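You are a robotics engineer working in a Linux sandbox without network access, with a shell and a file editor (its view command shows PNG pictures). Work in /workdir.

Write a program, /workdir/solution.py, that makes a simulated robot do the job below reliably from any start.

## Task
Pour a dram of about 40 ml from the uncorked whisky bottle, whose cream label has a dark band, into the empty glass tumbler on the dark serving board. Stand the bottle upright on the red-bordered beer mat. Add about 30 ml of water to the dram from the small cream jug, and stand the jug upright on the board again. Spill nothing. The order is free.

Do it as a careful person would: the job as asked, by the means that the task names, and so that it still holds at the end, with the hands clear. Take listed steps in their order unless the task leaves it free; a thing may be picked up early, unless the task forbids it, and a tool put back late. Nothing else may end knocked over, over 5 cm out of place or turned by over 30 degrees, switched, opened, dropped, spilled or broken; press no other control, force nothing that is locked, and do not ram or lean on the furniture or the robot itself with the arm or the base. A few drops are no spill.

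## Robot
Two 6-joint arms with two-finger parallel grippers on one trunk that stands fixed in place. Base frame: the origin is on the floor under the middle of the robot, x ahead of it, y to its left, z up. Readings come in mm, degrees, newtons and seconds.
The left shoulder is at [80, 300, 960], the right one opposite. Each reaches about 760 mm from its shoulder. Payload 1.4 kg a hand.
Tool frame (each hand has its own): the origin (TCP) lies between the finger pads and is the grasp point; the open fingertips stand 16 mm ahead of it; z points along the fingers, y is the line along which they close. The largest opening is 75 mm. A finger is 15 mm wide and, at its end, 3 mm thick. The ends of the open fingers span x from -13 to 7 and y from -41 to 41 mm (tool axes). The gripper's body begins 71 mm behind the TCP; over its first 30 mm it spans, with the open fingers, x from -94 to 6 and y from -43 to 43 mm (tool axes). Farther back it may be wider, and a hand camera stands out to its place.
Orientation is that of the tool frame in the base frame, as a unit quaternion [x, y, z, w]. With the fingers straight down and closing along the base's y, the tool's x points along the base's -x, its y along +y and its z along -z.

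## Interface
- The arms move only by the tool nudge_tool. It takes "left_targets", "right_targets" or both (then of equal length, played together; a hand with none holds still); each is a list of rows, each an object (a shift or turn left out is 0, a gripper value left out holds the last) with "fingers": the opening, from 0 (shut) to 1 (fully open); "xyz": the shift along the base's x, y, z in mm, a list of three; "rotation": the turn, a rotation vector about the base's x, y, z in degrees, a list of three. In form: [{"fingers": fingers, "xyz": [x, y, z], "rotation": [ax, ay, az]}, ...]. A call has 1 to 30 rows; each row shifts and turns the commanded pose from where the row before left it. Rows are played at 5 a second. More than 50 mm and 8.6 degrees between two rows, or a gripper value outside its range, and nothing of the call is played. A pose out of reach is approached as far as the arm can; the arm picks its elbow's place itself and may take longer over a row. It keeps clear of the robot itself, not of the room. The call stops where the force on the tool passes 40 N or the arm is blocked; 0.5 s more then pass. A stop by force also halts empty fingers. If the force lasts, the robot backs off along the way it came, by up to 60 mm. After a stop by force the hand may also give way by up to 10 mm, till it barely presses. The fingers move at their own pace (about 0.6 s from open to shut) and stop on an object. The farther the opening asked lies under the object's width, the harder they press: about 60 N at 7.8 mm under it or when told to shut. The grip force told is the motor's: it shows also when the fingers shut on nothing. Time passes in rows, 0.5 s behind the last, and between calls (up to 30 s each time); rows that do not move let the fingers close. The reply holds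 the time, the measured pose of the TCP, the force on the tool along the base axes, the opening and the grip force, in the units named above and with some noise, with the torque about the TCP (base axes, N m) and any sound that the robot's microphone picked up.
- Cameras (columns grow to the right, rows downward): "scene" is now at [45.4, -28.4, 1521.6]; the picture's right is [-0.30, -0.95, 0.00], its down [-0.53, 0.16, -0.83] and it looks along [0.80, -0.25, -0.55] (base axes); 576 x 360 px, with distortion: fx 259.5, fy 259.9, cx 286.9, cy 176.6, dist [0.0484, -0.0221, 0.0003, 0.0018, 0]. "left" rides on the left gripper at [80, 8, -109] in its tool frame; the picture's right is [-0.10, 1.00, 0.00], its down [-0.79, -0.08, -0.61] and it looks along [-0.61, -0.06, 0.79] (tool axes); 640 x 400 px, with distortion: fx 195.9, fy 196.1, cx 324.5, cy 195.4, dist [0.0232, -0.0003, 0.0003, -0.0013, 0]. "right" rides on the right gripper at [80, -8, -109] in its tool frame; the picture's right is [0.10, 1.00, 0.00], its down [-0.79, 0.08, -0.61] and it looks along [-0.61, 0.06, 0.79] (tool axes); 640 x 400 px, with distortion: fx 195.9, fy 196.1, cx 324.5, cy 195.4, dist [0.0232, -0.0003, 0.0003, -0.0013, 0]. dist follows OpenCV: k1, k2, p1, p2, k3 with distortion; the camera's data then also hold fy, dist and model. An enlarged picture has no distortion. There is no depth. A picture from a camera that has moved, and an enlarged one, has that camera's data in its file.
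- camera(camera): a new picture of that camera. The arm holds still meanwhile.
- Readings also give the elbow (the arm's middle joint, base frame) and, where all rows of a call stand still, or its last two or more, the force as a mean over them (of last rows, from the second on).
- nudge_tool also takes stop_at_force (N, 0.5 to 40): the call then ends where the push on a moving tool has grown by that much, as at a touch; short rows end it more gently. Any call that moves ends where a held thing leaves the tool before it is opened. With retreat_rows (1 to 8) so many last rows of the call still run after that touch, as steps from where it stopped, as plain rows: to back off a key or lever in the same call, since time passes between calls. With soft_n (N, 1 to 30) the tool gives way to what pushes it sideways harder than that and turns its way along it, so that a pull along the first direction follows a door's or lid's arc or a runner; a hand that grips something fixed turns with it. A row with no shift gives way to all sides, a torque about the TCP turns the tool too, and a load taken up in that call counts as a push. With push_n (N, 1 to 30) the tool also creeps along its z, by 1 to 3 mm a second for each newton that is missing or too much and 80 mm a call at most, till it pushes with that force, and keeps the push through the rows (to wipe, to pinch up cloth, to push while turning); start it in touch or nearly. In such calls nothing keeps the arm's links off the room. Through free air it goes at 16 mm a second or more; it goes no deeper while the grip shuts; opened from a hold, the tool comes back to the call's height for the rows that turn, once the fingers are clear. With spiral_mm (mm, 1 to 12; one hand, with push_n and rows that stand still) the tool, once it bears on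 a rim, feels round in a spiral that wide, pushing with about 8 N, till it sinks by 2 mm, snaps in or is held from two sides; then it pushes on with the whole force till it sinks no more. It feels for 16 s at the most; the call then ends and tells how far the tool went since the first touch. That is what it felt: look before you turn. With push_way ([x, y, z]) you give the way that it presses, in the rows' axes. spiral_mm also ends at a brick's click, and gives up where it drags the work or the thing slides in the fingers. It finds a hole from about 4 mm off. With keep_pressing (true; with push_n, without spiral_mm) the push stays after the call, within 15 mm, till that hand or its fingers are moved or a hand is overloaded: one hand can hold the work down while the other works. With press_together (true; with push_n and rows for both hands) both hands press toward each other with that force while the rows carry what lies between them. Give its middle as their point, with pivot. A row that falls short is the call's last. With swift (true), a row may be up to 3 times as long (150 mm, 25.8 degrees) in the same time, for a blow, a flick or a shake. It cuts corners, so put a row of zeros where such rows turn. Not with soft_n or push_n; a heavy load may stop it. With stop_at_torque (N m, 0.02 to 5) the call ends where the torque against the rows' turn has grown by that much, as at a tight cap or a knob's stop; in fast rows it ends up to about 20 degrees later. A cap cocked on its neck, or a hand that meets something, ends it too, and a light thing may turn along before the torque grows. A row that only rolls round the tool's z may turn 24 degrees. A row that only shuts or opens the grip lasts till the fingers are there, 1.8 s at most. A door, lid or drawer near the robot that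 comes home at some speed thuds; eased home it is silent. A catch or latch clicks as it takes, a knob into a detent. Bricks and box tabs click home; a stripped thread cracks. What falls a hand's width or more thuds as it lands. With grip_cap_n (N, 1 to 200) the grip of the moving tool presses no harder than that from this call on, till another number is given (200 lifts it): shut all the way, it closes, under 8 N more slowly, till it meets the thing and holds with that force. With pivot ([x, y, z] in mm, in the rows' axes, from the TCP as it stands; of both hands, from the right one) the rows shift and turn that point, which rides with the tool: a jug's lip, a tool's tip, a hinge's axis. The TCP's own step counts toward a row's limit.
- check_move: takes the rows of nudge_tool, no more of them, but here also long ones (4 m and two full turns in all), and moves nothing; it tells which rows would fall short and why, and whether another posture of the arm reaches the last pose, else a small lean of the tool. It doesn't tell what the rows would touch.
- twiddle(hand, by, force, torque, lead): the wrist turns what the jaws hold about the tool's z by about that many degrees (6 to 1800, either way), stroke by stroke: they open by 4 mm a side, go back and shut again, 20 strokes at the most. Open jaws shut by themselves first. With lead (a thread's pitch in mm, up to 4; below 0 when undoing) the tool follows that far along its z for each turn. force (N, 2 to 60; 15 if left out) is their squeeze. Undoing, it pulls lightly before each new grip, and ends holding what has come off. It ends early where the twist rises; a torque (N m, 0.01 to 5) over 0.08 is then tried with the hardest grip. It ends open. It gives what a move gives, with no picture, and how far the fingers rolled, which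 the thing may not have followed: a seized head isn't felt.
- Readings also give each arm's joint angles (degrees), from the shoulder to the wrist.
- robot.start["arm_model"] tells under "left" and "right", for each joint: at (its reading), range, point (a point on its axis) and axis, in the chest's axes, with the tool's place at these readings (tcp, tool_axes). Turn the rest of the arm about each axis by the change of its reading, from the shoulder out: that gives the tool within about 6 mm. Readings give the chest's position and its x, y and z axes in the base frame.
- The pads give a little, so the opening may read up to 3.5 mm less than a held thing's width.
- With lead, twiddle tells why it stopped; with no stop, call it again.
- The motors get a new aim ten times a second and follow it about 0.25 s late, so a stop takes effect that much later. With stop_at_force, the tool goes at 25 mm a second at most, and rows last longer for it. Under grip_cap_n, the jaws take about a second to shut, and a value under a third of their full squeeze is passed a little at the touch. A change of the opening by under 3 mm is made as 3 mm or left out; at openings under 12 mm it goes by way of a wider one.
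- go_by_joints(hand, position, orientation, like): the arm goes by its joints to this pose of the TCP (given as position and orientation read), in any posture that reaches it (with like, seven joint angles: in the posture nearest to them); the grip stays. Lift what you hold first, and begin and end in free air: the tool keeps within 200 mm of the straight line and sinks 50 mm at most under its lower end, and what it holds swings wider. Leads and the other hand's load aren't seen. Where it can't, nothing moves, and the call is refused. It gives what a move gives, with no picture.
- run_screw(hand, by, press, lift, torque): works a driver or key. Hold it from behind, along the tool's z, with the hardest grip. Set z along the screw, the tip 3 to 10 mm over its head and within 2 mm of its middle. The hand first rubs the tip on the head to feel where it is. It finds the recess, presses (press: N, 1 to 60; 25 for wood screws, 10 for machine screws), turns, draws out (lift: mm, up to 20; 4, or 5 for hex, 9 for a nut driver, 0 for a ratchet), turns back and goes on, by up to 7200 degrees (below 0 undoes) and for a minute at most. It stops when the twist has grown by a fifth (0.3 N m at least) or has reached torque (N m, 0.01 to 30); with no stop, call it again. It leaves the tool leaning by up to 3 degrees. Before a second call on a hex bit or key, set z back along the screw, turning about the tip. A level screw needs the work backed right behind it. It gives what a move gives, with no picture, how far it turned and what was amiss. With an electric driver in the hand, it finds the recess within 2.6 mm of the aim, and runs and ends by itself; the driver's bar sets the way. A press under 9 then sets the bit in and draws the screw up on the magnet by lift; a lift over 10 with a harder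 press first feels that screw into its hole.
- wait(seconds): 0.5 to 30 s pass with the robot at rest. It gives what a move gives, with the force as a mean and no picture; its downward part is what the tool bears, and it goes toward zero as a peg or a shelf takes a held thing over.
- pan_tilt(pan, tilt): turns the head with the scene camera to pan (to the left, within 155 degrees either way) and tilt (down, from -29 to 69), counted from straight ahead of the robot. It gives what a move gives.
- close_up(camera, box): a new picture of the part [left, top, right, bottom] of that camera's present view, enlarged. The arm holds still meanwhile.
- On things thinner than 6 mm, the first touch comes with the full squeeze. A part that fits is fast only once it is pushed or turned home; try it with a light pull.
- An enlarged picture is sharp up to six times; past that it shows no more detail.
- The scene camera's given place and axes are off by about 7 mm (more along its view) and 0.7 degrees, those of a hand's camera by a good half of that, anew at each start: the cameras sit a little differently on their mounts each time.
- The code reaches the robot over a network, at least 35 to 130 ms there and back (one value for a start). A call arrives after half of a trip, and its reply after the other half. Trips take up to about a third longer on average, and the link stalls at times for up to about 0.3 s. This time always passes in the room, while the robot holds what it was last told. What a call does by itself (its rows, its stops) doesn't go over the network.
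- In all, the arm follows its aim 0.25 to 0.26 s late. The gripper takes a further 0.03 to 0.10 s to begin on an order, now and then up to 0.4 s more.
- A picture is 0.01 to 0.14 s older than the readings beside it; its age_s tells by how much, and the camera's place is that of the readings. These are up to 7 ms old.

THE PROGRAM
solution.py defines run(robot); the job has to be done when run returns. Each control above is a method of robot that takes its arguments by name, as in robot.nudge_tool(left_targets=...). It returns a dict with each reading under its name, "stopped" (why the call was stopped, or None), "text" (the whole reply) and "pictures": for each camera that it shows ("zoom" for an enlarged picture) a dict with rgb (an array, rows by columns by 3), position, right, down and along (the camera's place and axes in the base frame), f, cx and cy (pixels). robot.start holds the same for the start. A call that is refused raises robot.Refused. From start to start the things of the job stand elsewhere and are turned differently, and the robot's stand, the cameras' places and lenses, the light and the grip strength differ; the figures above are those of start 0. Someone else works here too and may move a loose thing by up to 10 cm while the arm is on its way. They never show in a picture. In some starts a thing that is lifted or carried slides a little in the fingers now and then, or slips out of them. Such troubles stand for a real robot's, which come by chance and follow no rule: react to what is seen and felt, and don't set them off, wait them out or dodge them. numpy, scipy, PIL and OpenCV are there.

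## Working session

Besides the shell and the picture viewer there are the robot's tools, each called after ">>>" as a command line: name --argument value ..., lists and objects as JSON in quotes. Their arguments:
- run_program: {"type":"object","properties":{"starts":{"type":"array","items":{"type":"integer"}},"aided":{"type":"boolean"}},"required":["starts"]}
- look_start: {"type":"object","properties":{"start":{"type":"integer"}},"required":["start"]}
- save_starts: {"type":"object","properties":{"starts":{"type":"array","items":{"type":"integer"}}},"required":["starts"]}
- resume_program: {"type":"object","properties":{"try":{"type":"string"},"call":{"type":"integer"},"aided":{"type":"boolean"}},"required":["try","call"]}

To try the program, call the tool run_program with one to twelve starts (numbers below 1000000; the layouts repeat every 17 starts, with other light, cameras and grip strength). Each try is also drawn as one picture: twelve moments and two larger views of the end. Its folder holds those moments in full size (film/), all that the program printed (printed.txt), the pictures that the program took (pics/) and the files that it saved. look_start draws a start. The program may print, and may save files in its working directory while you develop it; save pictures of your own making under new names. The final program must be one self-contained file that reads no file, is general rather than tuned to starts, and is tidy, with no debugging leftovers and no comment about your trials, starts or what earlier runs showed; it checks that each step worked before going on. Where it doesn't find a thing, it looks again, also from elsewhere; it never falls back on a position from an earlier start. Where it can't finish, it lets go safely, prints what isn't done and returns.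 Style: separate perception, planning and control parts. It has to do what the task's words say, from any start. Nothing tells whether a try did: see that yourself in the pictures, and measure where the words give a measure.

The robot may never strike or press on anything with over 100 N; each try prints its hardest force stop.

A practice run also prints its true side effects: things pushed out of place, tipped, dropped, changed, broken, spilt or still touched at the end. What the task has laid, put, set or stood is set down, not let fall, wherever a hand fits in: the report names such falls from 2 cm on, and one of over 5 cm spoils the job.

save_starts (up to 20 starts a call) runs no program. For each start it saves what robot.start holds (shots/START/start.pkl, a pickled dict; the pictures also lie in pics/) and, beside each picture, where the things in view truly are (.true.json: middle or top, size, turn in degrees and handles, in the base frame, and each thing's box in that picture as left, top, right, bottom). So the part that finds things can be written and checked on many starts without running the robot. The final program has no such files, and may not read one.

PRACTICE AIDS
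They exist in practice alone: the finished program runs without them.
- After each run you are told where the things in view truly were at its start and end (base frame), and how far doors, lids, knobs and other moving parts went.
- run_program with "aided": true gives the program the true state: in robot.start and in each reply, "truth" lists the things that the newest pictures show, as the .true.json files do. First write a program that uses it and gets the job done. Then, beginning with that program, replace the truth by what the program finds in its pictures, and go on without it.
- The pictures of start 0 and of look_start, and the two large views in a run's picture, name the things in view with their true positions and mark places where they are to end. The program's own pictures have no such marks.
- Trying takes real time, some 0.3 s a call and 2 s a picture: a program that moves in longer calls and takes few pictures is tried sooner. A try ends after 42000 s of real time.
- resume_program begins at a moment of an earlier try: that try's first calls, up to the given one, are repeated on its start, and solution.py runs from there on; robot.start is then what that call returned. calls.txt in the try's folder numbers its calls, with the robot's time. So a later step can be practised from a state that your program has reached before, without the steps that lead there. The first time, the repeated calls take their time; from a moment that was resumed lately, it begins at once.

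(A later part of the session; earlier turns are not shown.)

```bash
cd /workdir && cat src/c2_world.py src/d_eyes.py src/d2_gauge.py
```

```text
# ======================================================================================
# Perception: what is known about the hands and the room
# ======================================================================================
# Moving bodies are covered by balls: rows of x, y, z and radius.

def moved_balls(p, balls):
    centres = carry(p, balls[:, :3])
    return np.concatenate([centres, np.broadcast_to(balls[:, 3:], centres[..., :1].shape)], -1)


@cache
def gripper_balls(opening):
    slices = ((14, -3, 3), (7, -9, 3), (0, -16, 4.5), (-7, -23, 6), (-14, -27, 7.5),
              (-22, -31, 10), (-32, -37, 14), (-44, -48, 19), (-58, -66, 24))
    fingers = [(x, side * (opening + thick) / 2, z, thick / 2)
               for z, top, thick in slices for side in (1, -1)
               for x in np.linspace(top + thick / 2, 7 - thick / 2, 3)]
    fingers += [(3, side * (opening / 2 + y), -62, 5) for y in (4, 21) for side in (1, -1)]
    body = [(x, y, -86, 20) for x in (-76, -44, -12) for y in (-32, 0, 32)]
    motor = [(-44, 0, z, 35) for z in (-120, -150, -180)]
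    camera = [(83, 0, -113, 20), (52, 0, -116, 10), (30, 0, -116, 10), (10, 0, -116, 10)]
    return np.array(fingers + body + motor + camera)


def arm_balls(chain, joints):
    frames = chain.frames(joints)
    forearm = np.array([(0, 0, 0, 50)] + [(x, 0, 55, 38) for x in np.linspace(45, 245, 5)])
    wrist = np.array([(74, 0, 55, 36), (35, 0, 35, 34)], float)
    return np.concatenate([moved_balls(frames[..., 2, :, :], forearm),
                           moved_balls(frames[..., 3, :, :], wrist)], -2)


@cache
def handle_and_spout():
    core = stroke([(-r, 0, z) for r, z in JUG_HANDLE], 6)[:, :3]
    spout = [(34, 0, 82.5, 4.5), (30, 7, 82, 5), (30, -7, 82, 5), (29, 0, 76, 5)]
    return np.vstack([np.c_[core, np.full(len(core), JUG_HANDLE_RADIUS + 0.5)], spout])


@cache
def vessel_balls(name):
    radii, heights = np.transpose({"bottle": BOTTLE, "jug": JUG, "tumbler": TUMBLER}[name])
    levels = np.linspace(radii[0], heights[-1] - radii[-1], int(heights[-1] / 17))
    balls = [(0, 0, z, np.interp(z, heights, radii)) for z in levels]
    for z, size in ((9, 9), (heights[-1] - 3, 3)):
        around = compass(np.arange(0, 360, 36.0)) * (np.interp(z, heights, radii) - size + 1)
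        balls += [(x, y, z, size) for x, y, _ in around]
    return np.vstack([balls, handle_and_spout()]) if name == "jug" else np.array(balls)


STEPPED = {"bottle": ((32.5, 190), (22, 215), (15, 274)), "dasher": ((21, 70), (14, 104), (4, 124))}


@dataclass
class Obstacles:
    frame: np.ndarray = field(default_factory=pose)     # that the boxes are given in
    boxes: list = field(default_factory=list)           # low and high corners
    posts: list = field(default_factory=list)           # x, y, z of the top, radius
    balls: list = field(default_factory=list)

    def distance(self, points):
        flat = points.reshape(-1, 3)
        nearest = np.full(len(flat), 1000.0)
        local = carry(inverse(self.frame), flat)
        for low, high in self.boxes:
            nearest = np.minimum(nearest, np.maximum(low - local, local - high).max(1))
        for x, y, top, radius in self.posts:
            out, over = np.hypot(flat[:, 0] - x, flat[:, 1] - y) - radius, flat[:, 2] - top
            nearest = np.minimum(nearest, np.where(np.minimum(out, over) > 0, np.hypot(out, over),
                                                   np.maximum(out, over)))
        for balls in self.balls:
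            for part in np.array_split(np.arange(len(flat)), 1 + len(flat) // 20000):
                gaps = cdist(flat[part], balls[:, :3]) - balls[:, 3]
                nearest[part] = np.minimum(nearest[part], gaps.min(1))
        return nearest.reshape(points.shape[:-1])

    def clearance(self, balls):
        return (self.distance(balls[..., :3]) - balls[..., 3]).min(-1)

    def sight_gap(self, eye, points):
        """How near the lines of sight to the points pass by an obstacle."""
        along = np.linspace(0.08, 0.95, 50)[:, None, None] ** 1.7
        return self.distance(points + along * (eye - points)).min(0)

    def hide(self, eye, points):
        return self.sight_gap(eye, points) < 3.0


class Hand:
    """What is known about one hand: its readings, their error, and what it holds.

    The error is a Kalman filter's estimate of six joint offsets, a shift of the whole arm and
    the share by which the arm sags more under a load than the readings tell.
    """

    def __init__(self, side, reply):
        self.side = side
        root = np.add(reply["chest position"], (60, 300 if side == "left" else -300, 0))
        self.chain = Chain(root)
        self.error = np.r_[np.zeros(9), 0.1]
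        self.cover = np.diag([0.9, 0.6, 0.9, 2.0, 1.7, 2.8, 7.0, 7.0, 5.0, 0.06]) ** 2
        self.joints = self.opening = None
        self.mount = None       # the camera's pose in the tool frame
        self.held = None        # the name of what it holds
        self.grip = None        # the pose of that in the tool frame
        self.first_grip = None  # as it was when the fingers shut
        self.weight = 0.0       # the part of its weight that the hand bears
        self.read(reply)

    def read(self, reply):
        axes = Rotation.from_quat(reply[self.side + "_orientation"]).as_matrix()
        joints = self.chain.joints(pose(reply[self.side + "_position"], axes))
        if self.joints is not None:
            self.doubt(length(joints - self.joints) / 40)
        self.joints, self.opening = joints, reply[self.side + "_opening"]

    def doubt(self, amount):
        drift = np.array([0.1, 0.1, 0.1, 0.25, 0.3, 0.3, 1, 1, 1, 0])
        self.cover = self.cover + amount * np.diag(drift ** 2)

    def sag(self, joints):
        """The joints' give under one newton of the load."""
        if not self.held:
            return np.zeros_like(joints)
        middle = carry(self.grip, 0.4 * KINDS[self.held].height * UP)
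        levers = np.degrees(self.chain.jacobian(joints, middle)[..., 2, :]) / 1000
        return -np.degrees(levers / STIFFNESS)

    def has_slid(self):
        """Whether the load has slid so far that it had better be taken anew."""
        slide = gap(inverse(self.first_grip), inverse(self.grip))
        return length(slide[:3]) > 18 or length(slide[3:5]) > 20

    @property
    def flex(self):
        return self.error[9]

    @property
    def pose(self):
        joints = self.joints + self.error[:6] + self.flex * self.weight * self.sag(self.joints)
        return shifted(self.chain.hand(joints), self.error[6:9])

    def joints_for(self, poses):
        """The readings at which the empty hand truly has these poses."""
        return self.chain.joints(shifted(poses, -self.error[6:9])) - self.error[:6]

    def _slope(self):
        jacobian = self.chain.jacobian(self.joints + self.error[:6], place_of(self.mount))
        return np.c_[jacobian, np.eye(6)[:, :3], jacobian @ self.sag(self.joints) * self.weight]

    def camera_spread(self):
        slope = self._slope()
        return np.sqrt(np.diag(slope @ self.cover @ slope.T))

    def correct(self, change, information):
        """Take in a measured shift and turn of the camera."""
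        slope = self._slope()
        self.cover = inverse(inverse(self.cover) + slope.T @ information @ slope)
        self.error = self.error + self.cover @ slope.T @ information @ change

    def balls(self, poses, opening=None, held=None, grip=None):
        """Balls on the arm, the hand and its load; as they are now, unless told otherwise."""
        if opening is None:
            opening, held, grip = self.opening, self.held, self.grip
        carried = gripper_balls(opening)
        if held:
            carried = np.vstack([carried, moved_balls(grip, vessel_balls(held))])
        return np.concatenate([moved_balls(poses, carried),
                               arm_balls(self.chain, self.chain.joints(poses))], -2)


class World:
    """The hands, and the poses of the things that stand about."""

    def __init__(self, reply):
        self.hands = {side: Hand(side, reply) for side in ("left", "right")}
        self.things = {}
        self.room_yaw = 0.0
        self.volume = 0.0       # what the tumbler was last seen to hold
        self.poor_views = []    # places from which a pour was watched that did not work

    def read(self, reply):
        for hand in self.hands.values():
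            hand.read(reply)

    def knows(self, name):
        return name in self.things or any(hand.held == name for hand in self.hands.values())

    def pose_of(self, name):
        for hand in self.hands.values():
            if hand.held == name:
                return hand.pose @ hand.grip
        if name not in self.things:
            raise Trouble(f"the {name} was not found")
        return self.things[name]

    def supposing(self, **moves):
        """This world, were the named things to stand elsewhere or (given None) nowhere."""
        other = copy(self)
        other.things = {name: at for name, at in {**self.things, **moves}.items() if at is not None}
        return other

    def obstacles(self, *without):
        """Everything in the way, but for the named things, hands or "furniture"."""
        found = Obstacles()
        if "furniture" not in without and "board" in self.things:
            x, y, z = np.multiply(BOARD_SIZE, (0.5, 0.5, 1))
            found.frame = self.things["board"]
            found.boxes = [((-x, -y, -50), (x, y, z)),                      # board
                           ((-x - 55, -2000, -900), (900, 2000, 0)),        # counter
                           ((x + 35, -2000, 0), (900, 2000, 2000)),         # back bar
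                           ((-x, -2000, 0), (900, -y - 10, 130))]           # row of glasses
        for name, at in self.things.items():
            if name not in without + ("board", "mat"):
                steps = STEPPED.get(name, [(KINDS[name].radius, KINDS[name].height)])
                found.posts += [(*carry(at, top * UP), radius) for radius, top in steps]
                if name == "jug":
                    found.balls.append(moved_balls(at, handle_and_spout()))
        for side, hand in self.hands.items():
            if side not in without:
                found.balls.append(hand.balls(hand.pose, hand.opening))
            if hand.held and hand.held not in without:
                found.balls.append(moved_balls(hand.pose @ hand.grip, vessel_balls(hand.held)))
        return found


# ======================================================================================
# Perception: looking
# ======================================================================================

def corners_of(name, at, margin=15.0):
    """Points round a thing, to frame it in a picture."""
    kind = KINDS[name]
    around = compass(np.arange(0, 360, 45.0)) * (kind.radius + margin)
    points = np.vstack([around - margin * UP, around + (kind.height + margin) * UP])
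    if name == "jug":
        points = np.vstack([points, (-70 - margin, 0, 60)])
    return carry(at, points)


class Eyes:
    """Takes the pictures and keeps the world up to date with them."""

    def __init__(self, robot, world):
        self.robot, self.world = robot, world
        self.lenses = {name: View.of(p) for name, p in robot.start["pictures"].items()}
        self.scene_camera = None
        for side, hand in world.hands.items():
            hand.mount = self._find_mount(hand, self.lenses[side])

    @staticmethod
    def _find_mount(hand, lens):
        """Where a hand's camera sits, from how it sees the open fingers."""
        mount = inverse(hand.pose) @ lens.camera
        view, fingers = View(lens.rgb, mount, lens.focal, lens.centre, lens.dist), finger_outline()

        def score(steps, width):
            fits = view.match(fingers, pose(steps), 2 * width).mean(1)
            return fits - 0.004 * ((steps / 3.5) ** 2).sum(1)

        return shifted(mount, -climb(score, (3.5, 3.5, 3.5)))

    def camera_pose(self, camera):
        hand = self.world.hands.get(camera)
        return hand.pose @ hand.mount if hand else self.scene_camera

    def pixels(self, camera, points):
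        return self.lenses[camera].pixels(carry(inverse(self.camera_pose(camera)), points))

    def faces(self, camera, point):
        pixel = self.pixels(camera, point)
        return bool(np.all((pixel > 10) & (pixel < self.lenses[camera].size - 10)))

    def look(self, camera, points=None, box=None):
        """A new view: the camera's whole picture, or one enlarged to the points or the box."""
        if points is not None:
            size = self.lenses[camera].size
            pixels = np.clip(self.pixels(camera, points), 0, size)
            half = size / 2 * np.clip((np.ptp(pixels, axis=0) / size).max(), 1 / 6, 1)
            middle = np.clip((pixels.min(0) + pixels.max(0)) / 2, half, size - half)
            box = np.r_[middle - half, middle + half] if half[0] < 0.4 * size[0] else None
        if box is None:
            reply = self.robot.camera(camera=camera)
        else:
            reply = self.robot.close_up(camera=camera, box=box.tolist())
        view = View.of(reply["pictures"][camera if box is None else "zoom"])
        view.camera = self.camera_pose(camera)
        view.screens = partial(self.world.obstacles, "furniture", camera)
        hand = self.world.hands.get(camera)
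        for block in gripper_blocks(hand.opening) if hand else ():
            hull = cv2.convexHull(view.project(carry(hand.pose, block)).astype(np.int32))
            cv2.fillConvexPoly(view.free, hull, 0)
        return view

    def aim_head(self, pan, tilt):
        """Turn the head, and level its camera by the room's straight edges."""
        self.robot.pan_tilt(pan=pan, tilt=tilt)
        view = View.of(self.robot.camera(camera="scene")["pictures"]["scene"])
        spin = turn(square_up(view, 0.0, (1.25, 1.25, 15))[0])
        self.world.room_yaw = -yaw_of(spin)
        axes = turn(self.world.room_yaw * UP) @ spin @ axes_of(view.camera)
        self.scene_camera = pose(view.eye, axes)

    def panorama(self, camera):
        """The counter within reach, from four enlarged pictures."""
        size = self.lenses[camera].size
        area = [(x, y, COUNTER_Z) for x in (420, 850) for y in (-500, 420)]
        area += [(x, 330, COUNTER_Z + 290) for x in (450, 800)]
        pixels = np.clip(self.pixels(camera, area), 0, size)
        low, high = pixels.min(0), pixels.max(0)
        tile = size * 0.53 * ((high - low) / size).max()
        starts = [low + (high - tile - low) * (i, j) for i in (0, 1) for j in (0, 1)]
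        tiles = [self.look(camera, box=np.r_[start, start + tile])
                 for start in np.clip(starts, 0, size - tile)]
        view = stitch(tiles)
        view.screens = tiles[0].screens
        return view

    def survey(self):
        """Find anew everything that is not in a hand; the hands must be out of the view."""
        view, things = self.panorama("scene"), self.world.things
        mat = things.get("mat")
        things.clear()
        self._seek(view, "board", grid_on(pose(), (500, 780), (-400, 100), COUNTER_Z))
        board = fit([view], "board", self.world.pose_of("board"), (9, 5, 9, 0, 0, 0.7), 0).pose
        raised = (COUNTER_Z - place_of(board)[2]) * UP
        view.camera = self.scene_camera = shifted(self.scene_camera, raised)
        things["board"] = shifted(board, raised)
        self.seek_missing(view)
        if mat is not None and "bottle" in things and length(gap(mat, things["bottle"])[:2]) < 20:
            things.setdefault("mat", mat)       # the bottle hides most of a mat under it

    def seek_missing(self, view):
        board, x, y = self.world.pose_of("board"), BOARD_SIZE[0] / 2, BOARD_SIZE[1] / 2
        on_board = grid_on(board, (10 - x, x - 9), (10 - y, y - 9), BOARD_Z)
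        on_counter = grid_on(board, (-x - 45, x + 40), (y + 25, y + 450), COUNTER_Z)
        for name, areas in (("jug", (on_board, on_counter)), ("bottle", (on_counter, on_board)),
                            ("jar", (on_board,)), ("tumbler", (on_board, on_counter)),
                            ("dasher", (on_board,)), ("mat", (on_counter,))):
            for places in areas:
                if not self.world.knows(name):
                    self._seek(view, name, places)

    def _seek(self, view, name, places):
        kind = KINDS[name]
        if name not in ("board", "mat"):
            others = Obstacles(posts=self.world.obstacles().posts)
            places = places[others.distance(places) > kind.radius - 6]
        if name == "jug":
            body = np.vstack([ring(22, z, step=18)[:, :3] for z in (20, 45, 70)])
            light = sample(view.rgb.mean(2), view.project(places[:, None] + body))
            light = np.percentile(light, 20, axis=1)
            places = places[light > 0.6 * light.max()]
        found = search(view, name, places, np.add(kind.yaws, self.world.room_yaw))
        if found.score > kind.least_score and found.share > 0.25:
            self.world.things[name] = found.pose

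    def locate(self, side):
        """Find where a hand truly is: its turn by the room's edges, its place by the things."""
        hand, view = self.world.hands[side], self.look(side)
        hand.doubt(0.5)
        span = 1.25 * np.ceil(2.5 * hand.camera_spread()[3:].max())
        spin, information = square_up(view, self.world.room_yaw, (span,) * 3)
        information = information @ inverse(np.eye(3) + 0.15 ** 2 * information)
        hand.correct(np.r_[0, 0, 0, spin], np.kron(np.diag([0, 1]), information))

        view.camera = self.camera_pose(side)
        spread = 1.3 * hand.camera_spread()
        marks = []
        for name, at in self.world.things.items():
            outline = shown_outline(view, name, at)[0][::2]
            marks.append(np.hstack([carry(at, outline[:, :3]), outline[:, 3:] @ axes_of(at).T]))
        marks, found = np.vstack(marks), np.zeros(6)
        if len(marks) < 60:
            return
        for part in (1.0, 0.25):
            def score(steps, width):
                poses = nudged(pose(), found + steps, view.eye)
                fits = view.match(marks, poses, 0.5 * width * part * spread[:3].max()).mean(1)
                return fits - 0.001 * (((found + steps) / spread) ** 2).sum(1)

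            found = found + climb(score, spread * part, rounds=10)
        if score(np.zeros((1, 6)), 0.0)[0] > 0.15:
            hand.correct(-found, np.diag([1.0, 1.0, 1.0, 10.0, 10.0, 10.0]))

    def _views_of(self, name, cameras):
        at = self.world.pose_of(name)
        middle = carry(at, KINDS[name].height / 2 * UP)
        return [self.look(c, corners_of(name, at)) for c in cameras if self.faces(c, middle)]

    def confirm(self, name, *cameras):
        """See that a standing thing is still in its place, and refine that place."""
        kind = KINDS[name]
        spread = (4, 4, 0, 0, 0, 4 if len(kind.yaws) > 1 else 0)
        found = fit(self._views_of(name, cameras), name, self.world.pose_of(name), spread)
        if found.score < kind.least_score:
            raise Trouble(f"the {name} is not seen where it stood")
        self.world.things[name] = found.pose

    def track(self, side):
        """See how the thing in a hand lies in it."""
        hand = self.world.hands[side]
        self.locate(side)
        views = self._views_of(hand.held, ("scene", "left", "right"))
        at = hand.pose @ hand.grip
        closing = axes_of(hand.pose)[:, 1]
        ahead = unit(np.cross(closing, axes_of(at)[:, 2]))
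        refit = partial(fit, views, hand.held, axes=[ahead, closing, np.cross(ahead, closing)])
        fits = [refit(at, (9, 4, 12, 1, 6, 6))]     # the pads keep it from leaning sideways
        fits += [refit(at @ pose(-slide * UP), (4, 3, 4, 0.7, 2, 2))
                 for slide in np.arange(0, 0.17 * KINDS[hand.held].height, 14)]
        found = max(fits, key=lambda f: f.score - length(gap(at, f.pose)) / 300)
        if found.score < KINDS[hand.held].least_score:
            raise Trouble(f"the {hand.held} is not seen in the hand")
        hand.grip = inverse(hand.pose) @ found.pose


# ======================================================================================
# Perception: how much is in the tumbler
# ======================================================================================

class Gauge:
    """Reads the level through the tumbler's wall, with a hand's camera that holds still.

    The surface meets the wall in a ring: a light edge on the near side, a glint on the far one.
    """

    STEP = 0.25
    HEIGHTS = np.arange(10, 54, STEP)
    RADII = np.interp(HEIGHTS, *np.transpose(TUMBLER_INSIDE)[::-1])
    HALF_RING = 0.6     # from the ring's lower edge to the level
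    FAINT = 0.7         # the least score of a ring, out of 1.5
    LEAST_ML = 7.0      # that shows as a ring

    def __init__(self, eyes, side):
        self.eyes, self.side, self.world = eyes, side, eyes.world
        tumbler = self.world.pose_of("tumbler")
        self.frame = corners_of("tumbler", shifted(tumbler, 8 * UP), 22)
        view = eyes.look(side, self.frame)
        near = bearing(view.eye - place_of(tumbler))
        fits = [fit([view], "tumbler", shifted(tumbler, by * compass(near)), (2, 2, 1.5, 0, 0, 0))
                for by in range(-10, 16, 5)]
        self.tumbler = max(fits, key=lambda f: f.score).pose
        self.outline = outline_in(view, "tumbler", self.tumbler)
        self.clearness = view.match(self.outline, self.tumbler, 1.0).mean()
        axis = place_of(self.tumbler) + self.HEIGHTS[:, None, None] * UP
        self.walls = [view.project(axis + np.multiply.outer(self.RADII, compass(around)))
                      for around in (near + np.arange(-55, 56), near + np.arange(125, 236))]
        radius, floor = TUMBLER_INSIDE[0]
        self.volumes = (self.HEIGHTS + self.HALF_RING - floor) * np.pi * self.RADII * radius / 1000

    def _edges(self, view):
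        """How clearly the near and the far wall get lighter upwards, at each height."""
        shade = np.log(view.rgb[..., 1].astype(np.float32) + 14)
        walls = [cv2.GaussianBlur(sample(shade, wall), (0, 0), 3.5, sigmaY=1.4)
                 for wall in self.walls]
        return np.tanh(np.gradient(walls, self.STEP, axis=1) / 0.1).mean(2)

    def _ring(self):
        """The volume under the best ring in a new picture; no ring gives 0 ml."""
        view = self.eyes.look(self.side, self.frame)
        if view.match(self.outline, self.tumbler, 1.0).mean() < 0.45 * self.clearness:
            raise Trouble("the tumbler is not seen where it stood")
        near, far = self._edges(view)
        scores = near + np.clip(near, 0, maximum_filter1d(np.abs(far), 11) / 2)
        scores[self.volumes < max(self.LEAST_ML, self.world.volume - self.LEAST_ML)] = 0
        return self.volumes[scores.argmax()] if scores.max() > self.FAINT else 0.0

    def read(self):
        """Wait till the level stands, and give the volume."""
        volumes = []
        for _ in range(12):
            self.world.read(self.eyes.robot.wait(seconds=0.6))
            volumes = volumes[-2:] + [self._ring()]
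            lost = min(volumes) == 0 and self.world.volume > 2 * self.LEAST_ML
            if len(volumes) == 3 and np.ptp(volumes) < 1 and not lost:
                self.world.volume = np.mean(volumes)
                return self.world.volume
        raise Trouble("the level in the tumbler cannot be read")
```

```bash
cd /workdir && cat src/b_shapes.py src/c_view.py; cat dev/debug.py; cat mk.sh
```

```text
# ======================================================================================
# Perception: what things look like
# ======================================================================================
# An outline is an n x 6 array: points on a thing's visible edges, and the edges' directions.

def stroke(corners, step=3.0):
    """Outline along a polyline."""
    corners = np.asarray(corners, float)
    run = np.r_[0, np.cumsum(length(np.diff(corners, axis=0)))]
    at = np.arange(step / 2, run[-1], step)
    leg = np.searchsorted(run, at) - 1
    way = unit(corners[leg + 1] - corners[leg])
    return np.hstack([corners[leg] + way * (at - run[leg])[:, None], way])


def ring(radius, z, middle=0.0, half=180.0, step=3.0):
    return stroke(compass(np.linspace(middle - half, middle + half, 90)) * radius + z * UP, step)


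def rectangle(half_x, half_y, z, step):
    signs = ((1, 1), (-1, 1), (-1, -1), (1, -1), (1, 1))
    return stroke([(a * half_x, b * half_y, z) for a, b in signs], step)


def flanks(profile, eye, step=3.0):
    """The two sides of a turned body with this (radius, height) profile, as seen from eye."""
    r, _, z, dr, _, dz = stroke([(r, 0, z) for r, z in profile], step).T
    cosine = (r + dr / np.maximum(dz, 1e-3) * (eye[2] - z)) / length(eye[:2])
    seen = np.abs(cosine) < 0.95
    r, z, dr, dz = (v[seen, None] for v in (r, z, dr, dz))
    sides = []
    for sign in (1, -1):
        out = compass(bearing(eye) + sign * np.degrees(np.arccos(cosine[seen])))
        sides.append(np.hstack([out * r + z * UP, out * dr + dz * UP]))
    return np.vstack(sides)


BOTTLE = ((32.5, 3), (32.5, 163), (29, 175), (16.5, 207), (14.8, 217), (15, 224), (14.3, 274))
TUMBLER = ((32.1, 0), (34, 88))
TUMBLER_INSIDE = ((29.7, 12), (31.6, 88))
JUG = ((34, 0.5), (36, 3), (36.5, 8), (36.5, 16), (35.6, 27), (34, 42), (32, 58), (30.7, 68),
       (31.2, 76), (32.2, 86))
JUG_HANDLE = ((34, 67), (40, 76.5), (48, 80), (57, 77), (63.5, 68), (65.5, 58), (62.5, 44),
              (55, 30), (46, 20), (38, 14))
JUG_HANDLE_RADIUS = 3.7
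JUG_SPOUT = 6.1
JAR = ((38.5, 0), (39, 150))
DASHER = ((21, 1), (21, 58), (11, 76), (10.5, 84))


def bottle_outline(eye):
    near = bearing(eye)
    mouth = 180 if eye[2] > 274 else 80
    return np.vstack([flanks(BOTTLE[:6], eye, 4), flanks(BOTTLE[5:], eye, 1.5),
                      ring(14.2, 274, near, mouth, 1.5), ring(15, 224, near, 80, 1.5),
                      ring(31.5, 1, near, 80), ring(32.5, 41, step=9), ring(32.5, 146, step=9)])


def tumbler_outline(eye):
    return np.vstack([flanks(TUMBLER, eye), ring(32.6, 87, step=2),
                      ring(32, 0.5, bearing(eye), 80)])


def jug_outline(eye):
    around = np.linspace(-180, 180, 121)
    spout = JUG_SPOUT * np.exp(-(around / 20.0) ** 2)[:, None]
    parts = [flanks(JUG, eye), ring(35, 0.3, bearing(eye), 60)]
    for radius in (32.2, 28.8):
        parts.append(stroke(compass(around) * (radius + spout) + 86 * UP))
    core = stroke([(-r, 0, z) for r, z in JUG_HANDLE], 2)
    sight = unit(core[:, :3] - eye)
    back = np.linspace(5, 90, 12)[:, None, None]
    before = core[:, :3] - back * sight
    seen = ~((length(before[..., :2]) < 33) & (before[..., 2] < 86)).any(0)
    across = unit(np.cross(sight, core[:, 3:])) * JUG_HANDLE_RADIUS
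    parts += [np.hstack([core[:, :3] + s * across, core[:, 3:]])[seen] for s in (1, -1)]
    return np.vstack(parts)


def jar_outline(eye):
    return np.vstack([flanks(JAR, eye, 4), ring(38, 149.5), ring(38, 0.5, bearing(eye), 80)])


def dasher_outline(eye):
    return np.vstack([flanks(DASHER, eye, 2), flanks(((3, 102), (2.3, 124)), eye, 2),
                      ring(20.5, 0.5, bearing(eye), 80, 2)])


def board_outline(eye):
    x, y, z = BOARD_SIZE[0] / 2, BOARD_SIZE[1] / 2, BOARD_SIZE[2]
    foot = rectangle(x - 0.5, y - 0.5, 0.3, 5)
    facing = np.cross(eye - foot[:, :3], foot[:, 3:])[:, 2] > 0
    return np.vstack([rectangle(x, y, z, 5), rectangle(x - 5.5, y - 6.3, z, 5), foot[facing]])


def mat_outline(eye):
    return np.vstack([rectangle(half, half, MAT_SIZE[2], 4) for half in (47.2, 41.5, 36.8)])


@dataclass(frozen=True)
class Kind:
    outline: object
    radius: float
    height: float
    least_score: float      # of a fit that counts as found
    yaws: tuple = (0.0,)    # the turns in which it is looked for


KINDS = {
    "board": Kind(board_outline, 213, BOARD_SIZE[2], 0.3, (-3.0, 0.0, 3.0)),
    "mat": Kind(mat_outline, 66, MAT_SIZE[2], 0.3, tuple(np.arange(-45, 45, 7.5))),
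    "bottle": Kind(bottle_outline, 32.5, 274, 0.25),
    "tumbler": Kind(tumbler_outline, 34, 88, 0.25),
    "jug": Kind(jug_outline, 36.5, 86, 0.25, tuple(np.arange(0, 360, 10.0))),
    "jar": Kind(jar_outline, 39, 150, 0.25),
    "dasher": Kind(dasher_outline, 21, 124, 0.25),
}


def finger_outline():
    """The open fingers as the hand's own camera sees them, in the tool frame."""
    edges = (((6.5, 39.4, 9), (6.5, 46.5, -20), (6.5, 61.7, -55)),
             ((-7.7, 37.5, 7), (-21.3, 37.5, -6), (-30.4, 37.5, -22), (-37.7, 37.5, -36)),
             ((6.5, 38.7, 5), (6.5, 39.2, -60)), ((6.5, 40, -63.5), (6.5, 58, -63.5)))
    return np.vstack([stroke(np.multiply(e, (1, s, 1)), 1.5) for e in edges for s in (1, -1)])


def gripper_blocks(opening):
    """Corner points of convex pieces that cover the gripper in its own camera's view."""
    y = opening / 2
    finger = np.array([(7, y, 11), (7, y + 3, 11), (-22, y - 1, -4), (-60, y - 1, -50),
                       (7, y + 27, -56), (7, y + 27, -70), (7, y - 1, -70), (-60, y + 27, -70)])
    rail = [(x, s * 50, z) for x in (-2, -60) for s in (1, -1) for z in (-52, -88)]
    body = [(x, s * 32, z) for x in (-14, -60) for s in (1, -1) for z in (-70, -150)]
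    return [finger, finger * (1, -1, 1), np.array(rail), np.array(body)]


# ======================================================================================
# Perception: pictures, and fitting outlines to them
# ======================================================================================

class View:
    """A picture with its camera; the camera's pose has x right, y down and z ahead."""

    def __init__(self, rgb, camera, focal, centre, dist=None):
        self.rgb, self.camera, self.dist = np.asarray(rgb), camera, dist
        self.focal, self.centre = np.asarray(focal, float), np.asarray(centre, float)
        self.size = np.array(self.rgb.shape[1::-1])
        self.free = np.ones(self.rgb.shape[:2], np.float32)
        self.screens = None     # gives, for a thing's name, the obstacles that may hide it
        self._edges = {}

    @classmethod
    def of(cls, picture):
        axes = np.stack([picture[k] for k in ("right", "down", "along")], 1)
        dist = np.array(picture["dist"], float) if "dist" in picture else None
        return cls(picture["rgb"], pose(picture["position"], turn(turn_of(axes))),
                   (picture["f"], picture.get("fy", picture["f"])),
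                   (picture["cx"], picture["cy"]), dist)

    @property
    def eye(self):
        return place_of(self.camera)

    def pixels(self, local):
        """Pixels of points in the camera's own frame."""
        depth = np.maximum(local[..., 2], 1.0)
        x, y = local[..., 0] / depth, local[..., 1] / depth
        if self.dist is not None:
            k1, k2, p1, p2 = self.dist[:4].tolist()
            x, y = np.clip(x, -3, 3), np.clip(y, -3, 3)
            r2 = np.minimum(x * x + y * y, 4.0)
            gain = 1 + k1 * r2 + k2 * r2 * r2
            x, y = (x * gain + 2 * p1 * x * y + p2 * (r2 + 2 * x * x),
                    y * gain + 2 * p2 * x * y + p1 * (r2 + 2 * y * y))
        (fx, fy), (cx, cy) = self.focal.tolist(), self.centre.tolist()
        return np.stack([fx * x + cx, fy * y + cy], -1)

    def project(self, points):
        return self.pixels((np.asarray(points, float) - self.eye) @ axes_of(self.camera))

    def rays(self, pixels):
        flat = (np.asarray(pixels, float) - self.centre) / self.focal
        if self.dist is not None:
            flat = cv2.undistortPoints(flat.reshape(-1, 1, 2), np.eye(3),
                                       self.dist).reshape(flat.shape)
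        ahead = np.concatenate([flat, np.ones_like(flat[..., :1])], -1)
        return unit(ahead) @ axes_of(self.camera).T

    def edges(self, blur):
        """Edge directions as doubled angles (two channels), evened out for contrast."""
        if not self._edges:
            shade = cv2.GaussianBlur(np.log(self.rgb.astype(np.float32) + 14), (0, 0), 0.8)
            gx = cv2.Scharr(shade, -1, 1, 0, scale=1 / 32)
            gy = cv2.Scharr(shade, -1, 0, 1, scale=1 / 32)
            xx, yy, xy = (gx * gx).sum(2), (gy * gy).sum(2), (gx * gy).sum(2)
            weight = self.free / (xx + yy + 0.06 ** 2)
            self._edges[0] = np.dstack([(xx - yy) * weight, 2 * xy * weight])
        blur = round(1.5 ** round(np.log(max(blur, 0.7)) / np.log(1.5)), 2)
        if blur not in self._edges:
            self._edges[blur] = cv2.GaussianBlur(self._edges[0], (0, 0), blur)
        return self._edges[blur]

    def match(self, outline, poses, blur_mm=0.0):
        """How well each point of an outline lies on an edge (-1 to 1), for each of the poses."""
        seen = (inverse(self.camera) @ poses.reshape(-1, 4, 4)).astype(np.float32)
        points, ways = outline[:, :3].astype(np.float32), outline[:, 3:].astype(np.float32)
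        edges = self.edges(blur_mm * self.focal[0] / np.median(length(carry(seen[0], points))))
        scores = []
        for part in np.array_split(seen, 1 + len(seen) // 500):
            spin = np.swapaxes(axes_of(part), 1, 2)
            local = points @ spin + place_of(part)[:, None]
            at = self.pixels(local)
            du, dv = np.moveaxis(self.pixels(local + ways @ spin) - at, -1, 0)
            found = sample(edges, at)
            scores.append((found[..., 0] * (dv * dv - du * du) - found[..., 1] * 2 * du * dv)
                          / (du * du + dv * dv + 1e-6))
        return np.vstack(scores)


def sample(image, pixels):
    return cv2.remap(image, np.clip(pixels, -9, 9000).astype(np.float32), None, cv2.INTER_LINEAR)


def outline_in(view, name, at):
    return KINDS[name].outline(carry(inverse(at), view.eye))


def shown_outline(view, name, at):
    """The part of a thing's outline that the view can show, and its share of the whole."""
    outline = outline_in(view, name, at)
    points = carry(at, outline[:, :3])
    shown = sample(view.free, view.project(points)[None])[0] > 0.99
    if view.screens and shown.any():
        shown[shown] = ~view.screens(name).hide(view.eye, points[shown])
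    return outline[shown], shown.mean()


def climb(score, spread, rounds=14, count=240):
    """Maximise score(candidates, width) about zero by the cross-entropy method.

    width falls from 1 towards 0 as the search narrows.
    """
    random = np.random.default_rng(1)
    spread = np.asarray(spread, float)
    middle, cover = np.zeros(len(spread)), np.eye(len(spread))
    for k in range(rounds):
        tries = random.multivariate_normal(middle, cover, count * (3 if k == 0 else 1))
        tries[0] = middle
        best = tries[np.argsort(-score(tries * spread, 0.7 ** k))[:count // 10]]
        cover = 0.25 * cover + 0.75 * (best - middle).T @ (best - middle) / len(best)
        middle = best.mean(0)
    return middle * spread


@dataclass
class Fit:
    pose: np.ndarray
    score: float        # how well the shown edges match, up to 1
    share: float        # of the outline that is shown, summed over the views


def fit(views, name, guess, spread, pull=0.002, axes=np.eye(3)):
    """The pose near guess at which a thing fits the views best.

    spread gives the expected error: shifts along the axes, and turns about them.
    """
    spread = np.asarray(spread, float)
    about = carry(guess, KINDS[name].height / 2 * UP)
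    found = np.zeros(6)

    def moved(steps=0.0):
        return nudged(guess, (found + steps) @ np.kron(np.eye(2), axes), about)

    for part in (1.0, 0.2):
        shown = [(v, *shown_outline(v, name, moved())) for v in views]
        shown = [entry for entry in shown if entry[2] > 0.08]
        if not shown:
            return Fit(guess, 0.0, 0.0)

        def agreement(steps, blur):
            return np.hstack([v.match(o, moved(steps), blur) for v, o, _ in shown]).mean(1)

        def score(steps, width):
            far = (((found + steps) / np.maximum(spread, 1e-6)) ** 2).sum(1)
            return agreement(steps, 0.4 * width * part * spread[:3].max()) - pull * far

        found = found + climb(score, spread * part, rounds=10)
    return Fit(moved(), agreement(0.0, 0.3)[0], sum(entry[2] for entry in shown))


def search(view, name, places, yaws=(0.0,), grid=5.0):
    """The best fit of a standing thing among grid places."""
    cells = np.unique(np.floor(places[:, :2] / 60), axis=0, return_inverse=True)[1].ravel()
    leads = []
    for cell in range(cells.max() + 1):
        here = places[cells == cell]
        best = []
        for yaw in yaws:
            outline = outline_in(view, name, standing(here.mean(0), yaw))[::2]
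            poses = standing(here, yaw)
            scores = view.match(outline, poses, 0.35 * grid).mean(1)
            best.append((scores.max(), poses[scores.argmax()]))
        leads.append(max(best, key=lambda lead: lead[0]))
    leads.sort(key=lambda lead: -lead[0])
    spread = (0.6 * grid, 0.6 * grid, 0, 0, 0, 0.5 * (yaws[1] - yaws[0]) if len(yaws) > 1 else 0)
    fits = [fit([view], name, lead, spread) for _, lead in leads[:4]]
    return max(fits, key=lambda f: f.score * np.sqrt(f.share))


def stitch(tiles):
    """One view made of several that were taken from the same place."""
    first = tiles[0]
    frame = np.array([(0, 0), (1, 0), (1, 1), (0, 1)], np.float32)
    corners = np.array([first.project(t.eye + 500 * t.rays(frame * t.size)) for t in tiles])
    origin = np.floor(corners.min((0, 1)))
    size = tuple((corners.max((0, 1)) - origin).astype(int).tolist())
    total = 0.0
    for tile, quad in zip(tiles, corners - origin):
        feather = np.outer(*(np.bartlett(n + 2)[1:-1] for n in tile.size[::-1]))[..., None]
        layer = np.dstack([tile.rgb * feather, feather]).astype(np.float32)
        warp = cv2.getPerspectiveTransform((frame * tile.size).astype(np.float32),
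                                           quad.astype(np.float32))
        total = total + cv2.warpPerspective(layer, warp, size)
    rgb = total[..., :3] / np.maximum(total[..., 3:], 1e-9)
    return View(rgb, first.camera, first.focal, first.centre - origin)


def grid_on(frame, x_span, y_span, z, step=5.0):
    """Places on a level grid laid out in the frame of a standing thing."""
    x, y = np.meshgrid(np.arange(*x_span, step), np.arange(*y_span, step))
    places = carry(frame, np.stack([x.ravel(), y.ravel(), 0 * x.ravel()], 1))
    places[:, 2] = z
    return places


def square_up(view, room_yaw, span):
    """The turn of the camera that makes the room's straight edges level or plumb.

    Gives the turn (a rotation vector) and its information matrix, in degrees.
    """
    grey = (np.sqrt(view.rgb.mean(2) / 255) * 255).astype(np.uint8)
    found = cv2.createLineSegmentDetector(cv2.LSD_REFINE_STD, 0.8, 0.6, 1.2).detect(grey)[0]
    if found is None:
        return np.zeros(3), np.zeros((3, 3))
    ends = found.reshape(-1, 2, 2)
    size = length(ends[:, 0] - ends[:, 1])
    keep = (size > 15) & (sample(view.free, ends.mean(1)[None])[0] > 0.5)
    if keep.sum() < 12:
        return np.zeros(3), np.zeros((3, 3))
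    rays, size = view.rays(ends[keep]), size[keep]
    normals = unit(np.cross(rays[:, 0], rays[:, 1]))
    room = turn(room_yaw * UP)
    lever = np.sqrt(1.001 - (unit(rays.sum(1)) @ room) ** 2)
    steps = [np.arange(-s, s + 0.1, 1.25) if s > 1 else [0.0] for s in span]
    tries = turn(np.stack(np.meshgrid(*steps), -1).reshape(-1, 3))
    misses = (np.abs(normals @ np.swapaxes(tries, 1, 2) @ room) / lever).min(2)
    spin = tries[(np.exp(-(misses / 0.022) ** 2) @ np.minimum(size, 100)).argmax()]
    noise, each = 0.35 / size + 0.002, np.arange(len(size))
    for _ in range(12):
        turned = normals @ spin.T
        misses = turned @ room / lever
        axis = np.abs(misses).argmin(1)
        miss = misses[each, axis]
        slope = np.radians(np.cross(turned, room.T[axis])) / lever[each, axis][:, None]
        weighted = slope.T / (noise * (1 + (miss / (2 * noise)) ** 2)) ** 2
        spin = turn(-np.linalg.solve(weighted @ slope + 0.03 * np.eye(3), weighted @ miss)) @ spin
    return turn_of(spin), weighted @ slope




# ---- development wrapper ----
import pickle as _pk, time as _tm, traceback as _tb
np.set_printoptions(precision=1,suppress=True,linewidth=200)
_LOG=[]; _TXT=[]; _ST={'n':0,'pic':0,'t':0,'stack':[],'truth':{}}
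def say(*a,loud=False):
    s=f"{_ST['n']:3d} {_ST['t']:6.1f} "+' '.join(f'{x:.2f}' if isinstance(x,(float,np.floating)) else str(x) for x in a); _TXT.append(s)
    if loud: print(s)
class _Proxy:
    def __init__(s,r): s._r=r; s.start=r.start; s.Refused=r.Refused
    def __getattr__(s,name):
        f=getattr(s._r,name)
        def g(**k):
            if _ST['n']>1100: raise RuntimeError('too many calls')
            r=f(**k); _ST['n']+=1; _ST['t']=r.get('time_s',_ST['t']); _ST['pic']+=len(r.get('pictures') or {})
            for t in r.get('truth') or []:
                if 'centre' in t and (t['name']!='whisky bottle' or t['size'][2]==274): _ST['truth'][t['name']]=t
            if r.get('stopped'): say('STOPPED',r['stopped'][:110],loud=True)
            for k in r:
                if 'out of reach' in k: say('SHORT',str(r[k])[:110],loud=True)
            snd=[l for l in r.get('text','').split('\n') if 'sound' in l.lower() or 'heard' in l.lower()]
            if snd: say('SOUND',snd,loud=True)
            return r
        return g
def _wrap(owner,name,after=None,before=None):
    f=owner[name] if isinstance(owner,dict) else getattr(owner,name)
    def g(*a,**k):
        _ST['stack'].append(name); t=_tm.process_time(); b=before(*a,**k) if before else None
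        try: r=f(*a,**k)
        except Trouble as e:
            if not hasattr(e,'said'): e.said=1; say('TROUBLE','/'.join(_ST['stack']),e); print(_ST['n'],end=' ')
            raise
        finally: _ST['stack'].pop()
        _ST['dt']=_tm.process_time()-t
        if after: after(r,b,*a,**k)
        return r
    if isinstance(owner,dict): owner[name]=g
    else: setattr(owner,name,g)
def _p(P): return f"{place_of(P)} y{yaw_of(P):.0f} l{lean_of(P):.1f}"
def _h(P): return f"{place_of(P)} h{bearing(P[:3,2]):.0f} p{-np.degrees(np.arcsin(P[2,2])):.0f}"
def _things(w): return dict(w.things,**{h.held:h.pose@h.grip for h in w.hands.values() if h.held})
def _a(r,b,s,camera,*a,**k):
    r._log=dict(n=_ST['n'],pic=_ST['pic'],t=_ST['t'],tag='/'.join(_ST['stack']),cam=camera,camera=r.camera,focal=r.focal,centre=r.centre,dist=r.dist,things=_things(s.world),truth=dict(_ST['truth']),world=_pk.dumps({'yaw':s.world.room_yaw,'things':s.world.things,'hands':{k:{a:b for a,b in vars(h).items() if a!='chain'} for k,h in s.world.hands.items()}}))
    _LOG.append(r._log)
_wrap(Eyes,'look',_a)
def _a(r,b,s,side):
    h=s.world.hands[side]; _LOG[-1]['camera']=s.camera_pose(side); say('locate',side,gap(b,h.pose),'err',h.error,'w/',h.held,'dt',_ST['dt'])
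_wrap(Eyes,'locate',_a,lambda s,side:s.world.hands[side].pose)
def _a(r,b,views,name,guess,*a,**k):
    if 'search' in _ST['stack'] or 'survey' in _ST['stack']: return
    for v in views:
        if hasattr(v,'_log'): v._log['things'][name]=r.pose
    per=[(v._log['cam'][0],round(float(v.match(o,r.pose).mean()),2) if len(o) else 0,round(float(sh),2)) for v in views for o,sh in [shown_outline(v,name,r.pose)]]
    say('fit',name,gap(guess,r.pose),'score',r.score,per,'dt',_ST['dt'])
_wrap(globals(),'fit',_a)
_wrap(globals(),'search',lambda r,b,v,name,*a,**k:say('search',name,_p(r.pose),r.score,r.share,'dt',_ST['dt']))
def _a(r,b,s,*a,**k):
    for l in _LOG[b:]: l['things']=_things(s.world); l['camera']=s.scene_camera if l['cam']=='scene' else l['camera']
_wrap(Eyes,'survey',_a,lambda *a,**k:len(_LOG))
_wrap(globals(),'plan_serving',lambda r,b,*a,**k:say('take',r.vessel.name,r.side,_h(r.at@inverse(r.grip)),'d %.0f'%-bearing(inverse(r.grip)[:3,2]),'' if r.move_to is None else 'MOVE '+_p(r.move_to),'dt',_ST['dt']))
_wrap(globals(),'plan_pour',lambda r,b,*a,**k:say('pour',r[0] and (r[0].heading,r[0].skew,r[0].raised+r[0].heights[::4]),r[1] is not None and _h(r[1]),'dt',_ST['dt']))
_wrap(globals(),'plan_stand',lambda r,b,*a,**k:say('stand',_p(r),'dt',_ST['dt']))
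_wrap(globals(),'plan_route',lambda r,b,w,side,g:say('route',side,*[place_of(p).round() for p in r],'dt',_ST['dt']))
_wrap(Arm,'follow',lambda r,b,s,poses,**k:say('  follow',s.side,len(poses),place_of(poses[-1]),'miss',gap(poses[-1],s.hand.pose),'bias',s.bias,'w',s.hand.weight,'o',s.hand.opening))
_wrap(Gauge,'__init__')
_wrap(Gauge,'_edges',lambda r,b,s,v:_ST.update(top=(r[0]+np.clip(r[0],0,maximum_filter1d(np.abs(r[1]),11)/2))[s.volumes>7].max()))
_wrap(Gauge,'_ring',lambda r,b,*a,**k:say('ring',r,_ST['top']))
_wrap(Gauge,'read',lambda r,b,*a,**k:say('calm',r,_ST['top']))
_wrap(Dispenser,'_tilt_to',lambda r,b,s,t,*a,**k:say('tilt',t,'is',lean_of(s.arm.hand.pose@s.arm.hand.grip)))
for _c,_ns in((Eyes,'confirm track'),(Arm,'grip set_down release settle travel'),(Job,'look_round pick_up pour put_away stand give_up')):
    for _n in _ns.split(): _wrap(_c,_n,None,(lambda n:lambda *a,**k:say('>',n))(_n) if _c is Job or _n in('grip','set_down','release') else None)
Job.MOST_ROUNDS=14
_run=run
def run(robot):
    try:
        P=_Proxy(robot)
        if robot.start.get('time_s',1)>0:
            P.start=dict(P.wait(seconds=.5),pictures={c:P.camera(camera=c)['pictures'][c] for c in('scene','left','right')})
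            J=Job(P); J.poured.add(WHISKY); J.eyes.aim_head(0,42); J.work()
        else: _run(P)
    except Trouble: pass
    except Exception: print(_tb.format_exc()[-500:])
    finally:
        _pk.dump(_LOG,open('log2.pkl','wb')); open('trace.txt','w').write('\n'.join(_TXT)+'\n')
#!/bin/bash
cd /workdir; cat src/*.py > solution.py; [ "$1" = final ] || cat dev/debug.py >> solution.py; python3 -c "import solution"
```

```bash
cd /workdir && ./mk.sh && python3 dev/names.py | head -1; cat dev/v.py | head -40; cat dev/lay.py; cat dev/lay2.sh; ls runs | tail -14
```

```text
unused defs [] long []
from tools import *
def load2(run):
    run=sorted(glob.glob('/workdir/runs/'+run))[-1]
    L=pickle.load(open(run+'/log2.pkl','rb'))
    files=sorted((f for f in glob.glob(run+'/pics/*.png') if '/000_' not in f),key=lambda f:int(os.path.basename(f).split('_')[0]))
    for l in L: l['file']=files[l['pic']-1] if l['pic']<=len(files) else None
    return L
def view(l): return View(cv2.imread(l['file'])[...,::-1].copy(),l['camera'],l['focal'],l['centre'],l['dist'])
def getworld(l):
    d=pickle.loads(l['world']); w=World.__new__(World); w.room_yaw=d['yaw']; w.things=d['things']; w.hands={}
    for k,h in d['hands'].items():
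        H=Hand.__new__(Hand); vars(H).update(h); H.chain=Chain((60,300 if k=='left' else -300,960)); w.hands[k]=H
    return w
if __name__=='__main__':
    L=load2(sys.argv[1]); pats=sys.argv[4:]; raw='raw' in pats
    def ok(l,p):
        if '-' in p: a,b=p.split('-'); return int(a)<=l['n']<=int(b)
        return p==str(l['n']) if p.isdigit() else l['tag'].endswith(p)
    sel=[l for l in L if any(ok(l,p) for p in pats)]
    mont([draw(view(l),{} if raw else l['things'],gamma=.75) for l in sel],'m1.png',int(sys.argv[2]),float(sys.argv[3]),[f"{l['n']} {l['cam']} {l['tag'][-30:]}" for l in sel])
from tools import *
T="""675,17/563,-149/685,162/562,-262,68/596,-264,-95
584,121/596,-145/709,111/553,-254,-97/615,-278,-97
628,171/543,-18/505,265/567,-167,-97/616,-151,-84
652,-26/646,-162/703,138/532,-298,-136/588,-301,-97
569,83/555,-79/539,203/543,-207,-129/592,-200,-89
702,117/614,-23/563,214/594,-151,-90/659,-167,-90
528,196/692,26/707,222/587,-137,44/643,-122,-86
505,135/572,8/645,279/538,-122,-86/604,-134,-86
578,39/615,-113/761,103/573,-269,-140/627,-266,-96
690,216/595,20/554,282/607,-116,-83/673,-125,-83
532,109/679,-30/641,142/563,-63,-72/610,-177,-86
526,186/573,15/640,211/550,-95,-85/616,-106,-85
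648,144/694,-18/715,293/621,-174,-88/686,-161,-85
616,15/556,-112/631,142/544,-253,-98/601,-264,-94
608,134/570,-17/604,261/653,-189,5/629,-154,-87
600,0/585,-150/640,120/540,-278,85/600,-285,-93
600,110/556,-50/626,235/545,-178,129/608,-185,-86"""
wrap=lambda a:(a+180)%360-180
IDS=[0,1,2,3,4,5,6,9,10,11,12,13,14,15,16,7,8]
def world(i):
    b,t,m,j,B=[[float(x) for x in p.split(',')] for p in T.split('\n')[IDS.index(i%17)].split('/')]
    R=np.random.default_rng(i); U=R.uniform
    if i>16: B=[U(585,690),U(-305,-100),U(-97,-83)]
    r={'time_s':0,'chest position':[0,0,960]}
    for s,g in(('left',1),('right',-1)):
        P=hand_pose((300,360*g,1080),-20*g,55); r[s+'_position']=place_of(P); r[s+'_orientation']=Rotation.from_matrix(axes_of(P)).as_quat(); r[s+'_opening']=75
    w=World(r); Bd=standing((*B[:2],903),B[2]+90); w.room_yaw=B[2]+90
    for s,g in(('left',1),('right',-1)): w.hands[s].mount=pose((80,8*g,-109),turn(turn_of(np.array([[-.1*g,1,0],[-.79,-.08*g,-.61],[-.61,-.06*g,.79]]).T)))
    w.things=dict(board=Bd,bottle=standing((*b,903)),tumbler=standing((*t,931)),mat=standing((*m,903)),jug=standing(np.r_[j[:2],931]+16*compass(j[2]+180),j[2]+180),jar=standing(carry(Bd,(-50,-127,28))),dasher=standing(carry(Bd,(50,63,28))))
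    while i>16:
        t,j,b,m=[carry(Bd,p) for p in((U(-62,80),U(110,155),28),(U(-70,10),U(-40,35) if U()<.85 else U(35,135),28),(U(-93,58),U(270,336),0),(U(-96,95),U(314,450),0))]
        w.things.update(bottle=standing(b),tumbler=standing(t),mat=standing(m),jug=standing(j,U(40,110) if U()<.6 else U(0,360)))
        if length(b-m)>105 and length(j-place_of(w.things['jar']))>104 and all(w.obstacles('left','right','furniture',n).clearance(moved_balls(w.things[n],vessel_balls(n)))>8 for n in('jug','tumbler')) and t[0]<700 and m[0]<765 and b[0]<705: break
    return w
def put(h,P): h.joints=h.joints_for(P)
out=[]
def tr(w,h,P):
    try: plan_route(w,h.side,P)
    except Trouble:
        O=w.obstacles(h.side,h.held); L=line(h.pose,P,25,8); print(h.held,place_of(h.pose).round(),h.joints.round(),place_of(P).round(),h.joints_for(P).round(),O.clearance(h.balls(np.array([h.pose,P]))),joint_room(h.joints_for(L)).round(),O.clearance(h.balls(L)).round()); raise
    put(h,P)
def handle(w,v,t):
        if v is GLASS: w.shift=t
        G=t.grip; g=t.at@inverse(G)
        h=w.hands[t.side]; o=w.hands['left' if t.side=='right' else 'right']; home=w.things[v.name]
        out.append(f"{v.name[0]}{t.side[0]} h{bearing(g[:3,2]):.0f} p{-np.degrees(np.arcsin(g[2,2])):.0f} d{wrap(yaw_of(g@G)-bearing(g[:3,2])):.0f} c{hold_costs(w,h,v.name,t.at[None],G[None])[0,0]:.1f}")
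        up=LIFT
        tr(w,h,backed_off(g,85)); put(h,shifted(g,up*UP)); del w.things[v.name]; h.held=v.name; h.grip=G; h.opening=65
        if t.move_to is None:
            c,p=best_pour(w,h,v,G,w.things['tumbler']); cw,W=best_watch(w,h.side,p); cheapest([(cw,W)],"watch"); tr(w,o,W)
            tr(w,h,shifted(p.hold(w.things['tumbler'],v.tilts[0]),8*UP))
            tr(w,o,park_pose(o)); s=plan_stand(w,h,mat_stands(w) if v is WHISKY else board_stands(w,home),room_for(w,getattr(w,"shift",None)) if v is WATER else None)
            e=place_of(W@o.mount)-place_of(w.things['tumbler']); out[-1]+=f" pour{p.heading:.0f}/{p.skew}+{p.raised} g{p.finger_gap:.0f} c{c:.2f} w{bearing(e):.0f},{length(e):.0f}"
            if v is WHISKY: out[-1]=f"b{c:.1f}"
            out[-1]+=f" W{cw:.1f}"
        else: s=plan_stand(w,h,stands_near(w,t.move_to)); out[-1]+=f" MOVE {gap(t.at,s)[[0,1,5]].round().astype(int)}"
        tr(w,h,shifted(s,up*UP)@inverse(G)); h.held=None; h.opening=75; w.things[v.name]=s; put(h,backed_off(s@inverse(G),85)); tr(w,h,park_pose(h)); tr(w,o,park_pose(o))
def sim(w,verb=True):
    out.clear(); home=place_of(w.things['tumbler'])
    for v in(WHISKY,WATER):
      for k in range(6):
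        t=(v is WHISKY and plan_view(w)) or plan_serving(w,v); handle(w,t.vessel,t)
        if t.move_to is None: break
    if length(home-place_of(w.things['tumbler']))>LEEWAY: handle(w,GLASS,plan_return(w,GLASS,stands_near(w,pose(home))))
    return out
if __name__=='__main__':
    import traceback
    for i in [int(a) for a in sys.argv[1:]] or IDS:
        t0=time.time()
        try: print(i,*sim(world(i)),'%.0fs'%(time.time()-t0),sep=' | ',flush=True)
        except Trouble as e: print(i,'FAIL',*out,e,[f.lineno for f in traceback.extract_tb(e.__traceback__)])
export OMP_NUM_THREADS=1; cd /workdir/dev; python3 -c "import tools"; printf "%s\n" "$@" | xargs -P2 -n3 python3 lay.py 2>&1
024_start218
024_start220
025_start306
025_start307
025_start309
025_start312
025_start313
025_start315
025_start316
025_start317
025_start318
025_start320
025_start321
025_start322
```

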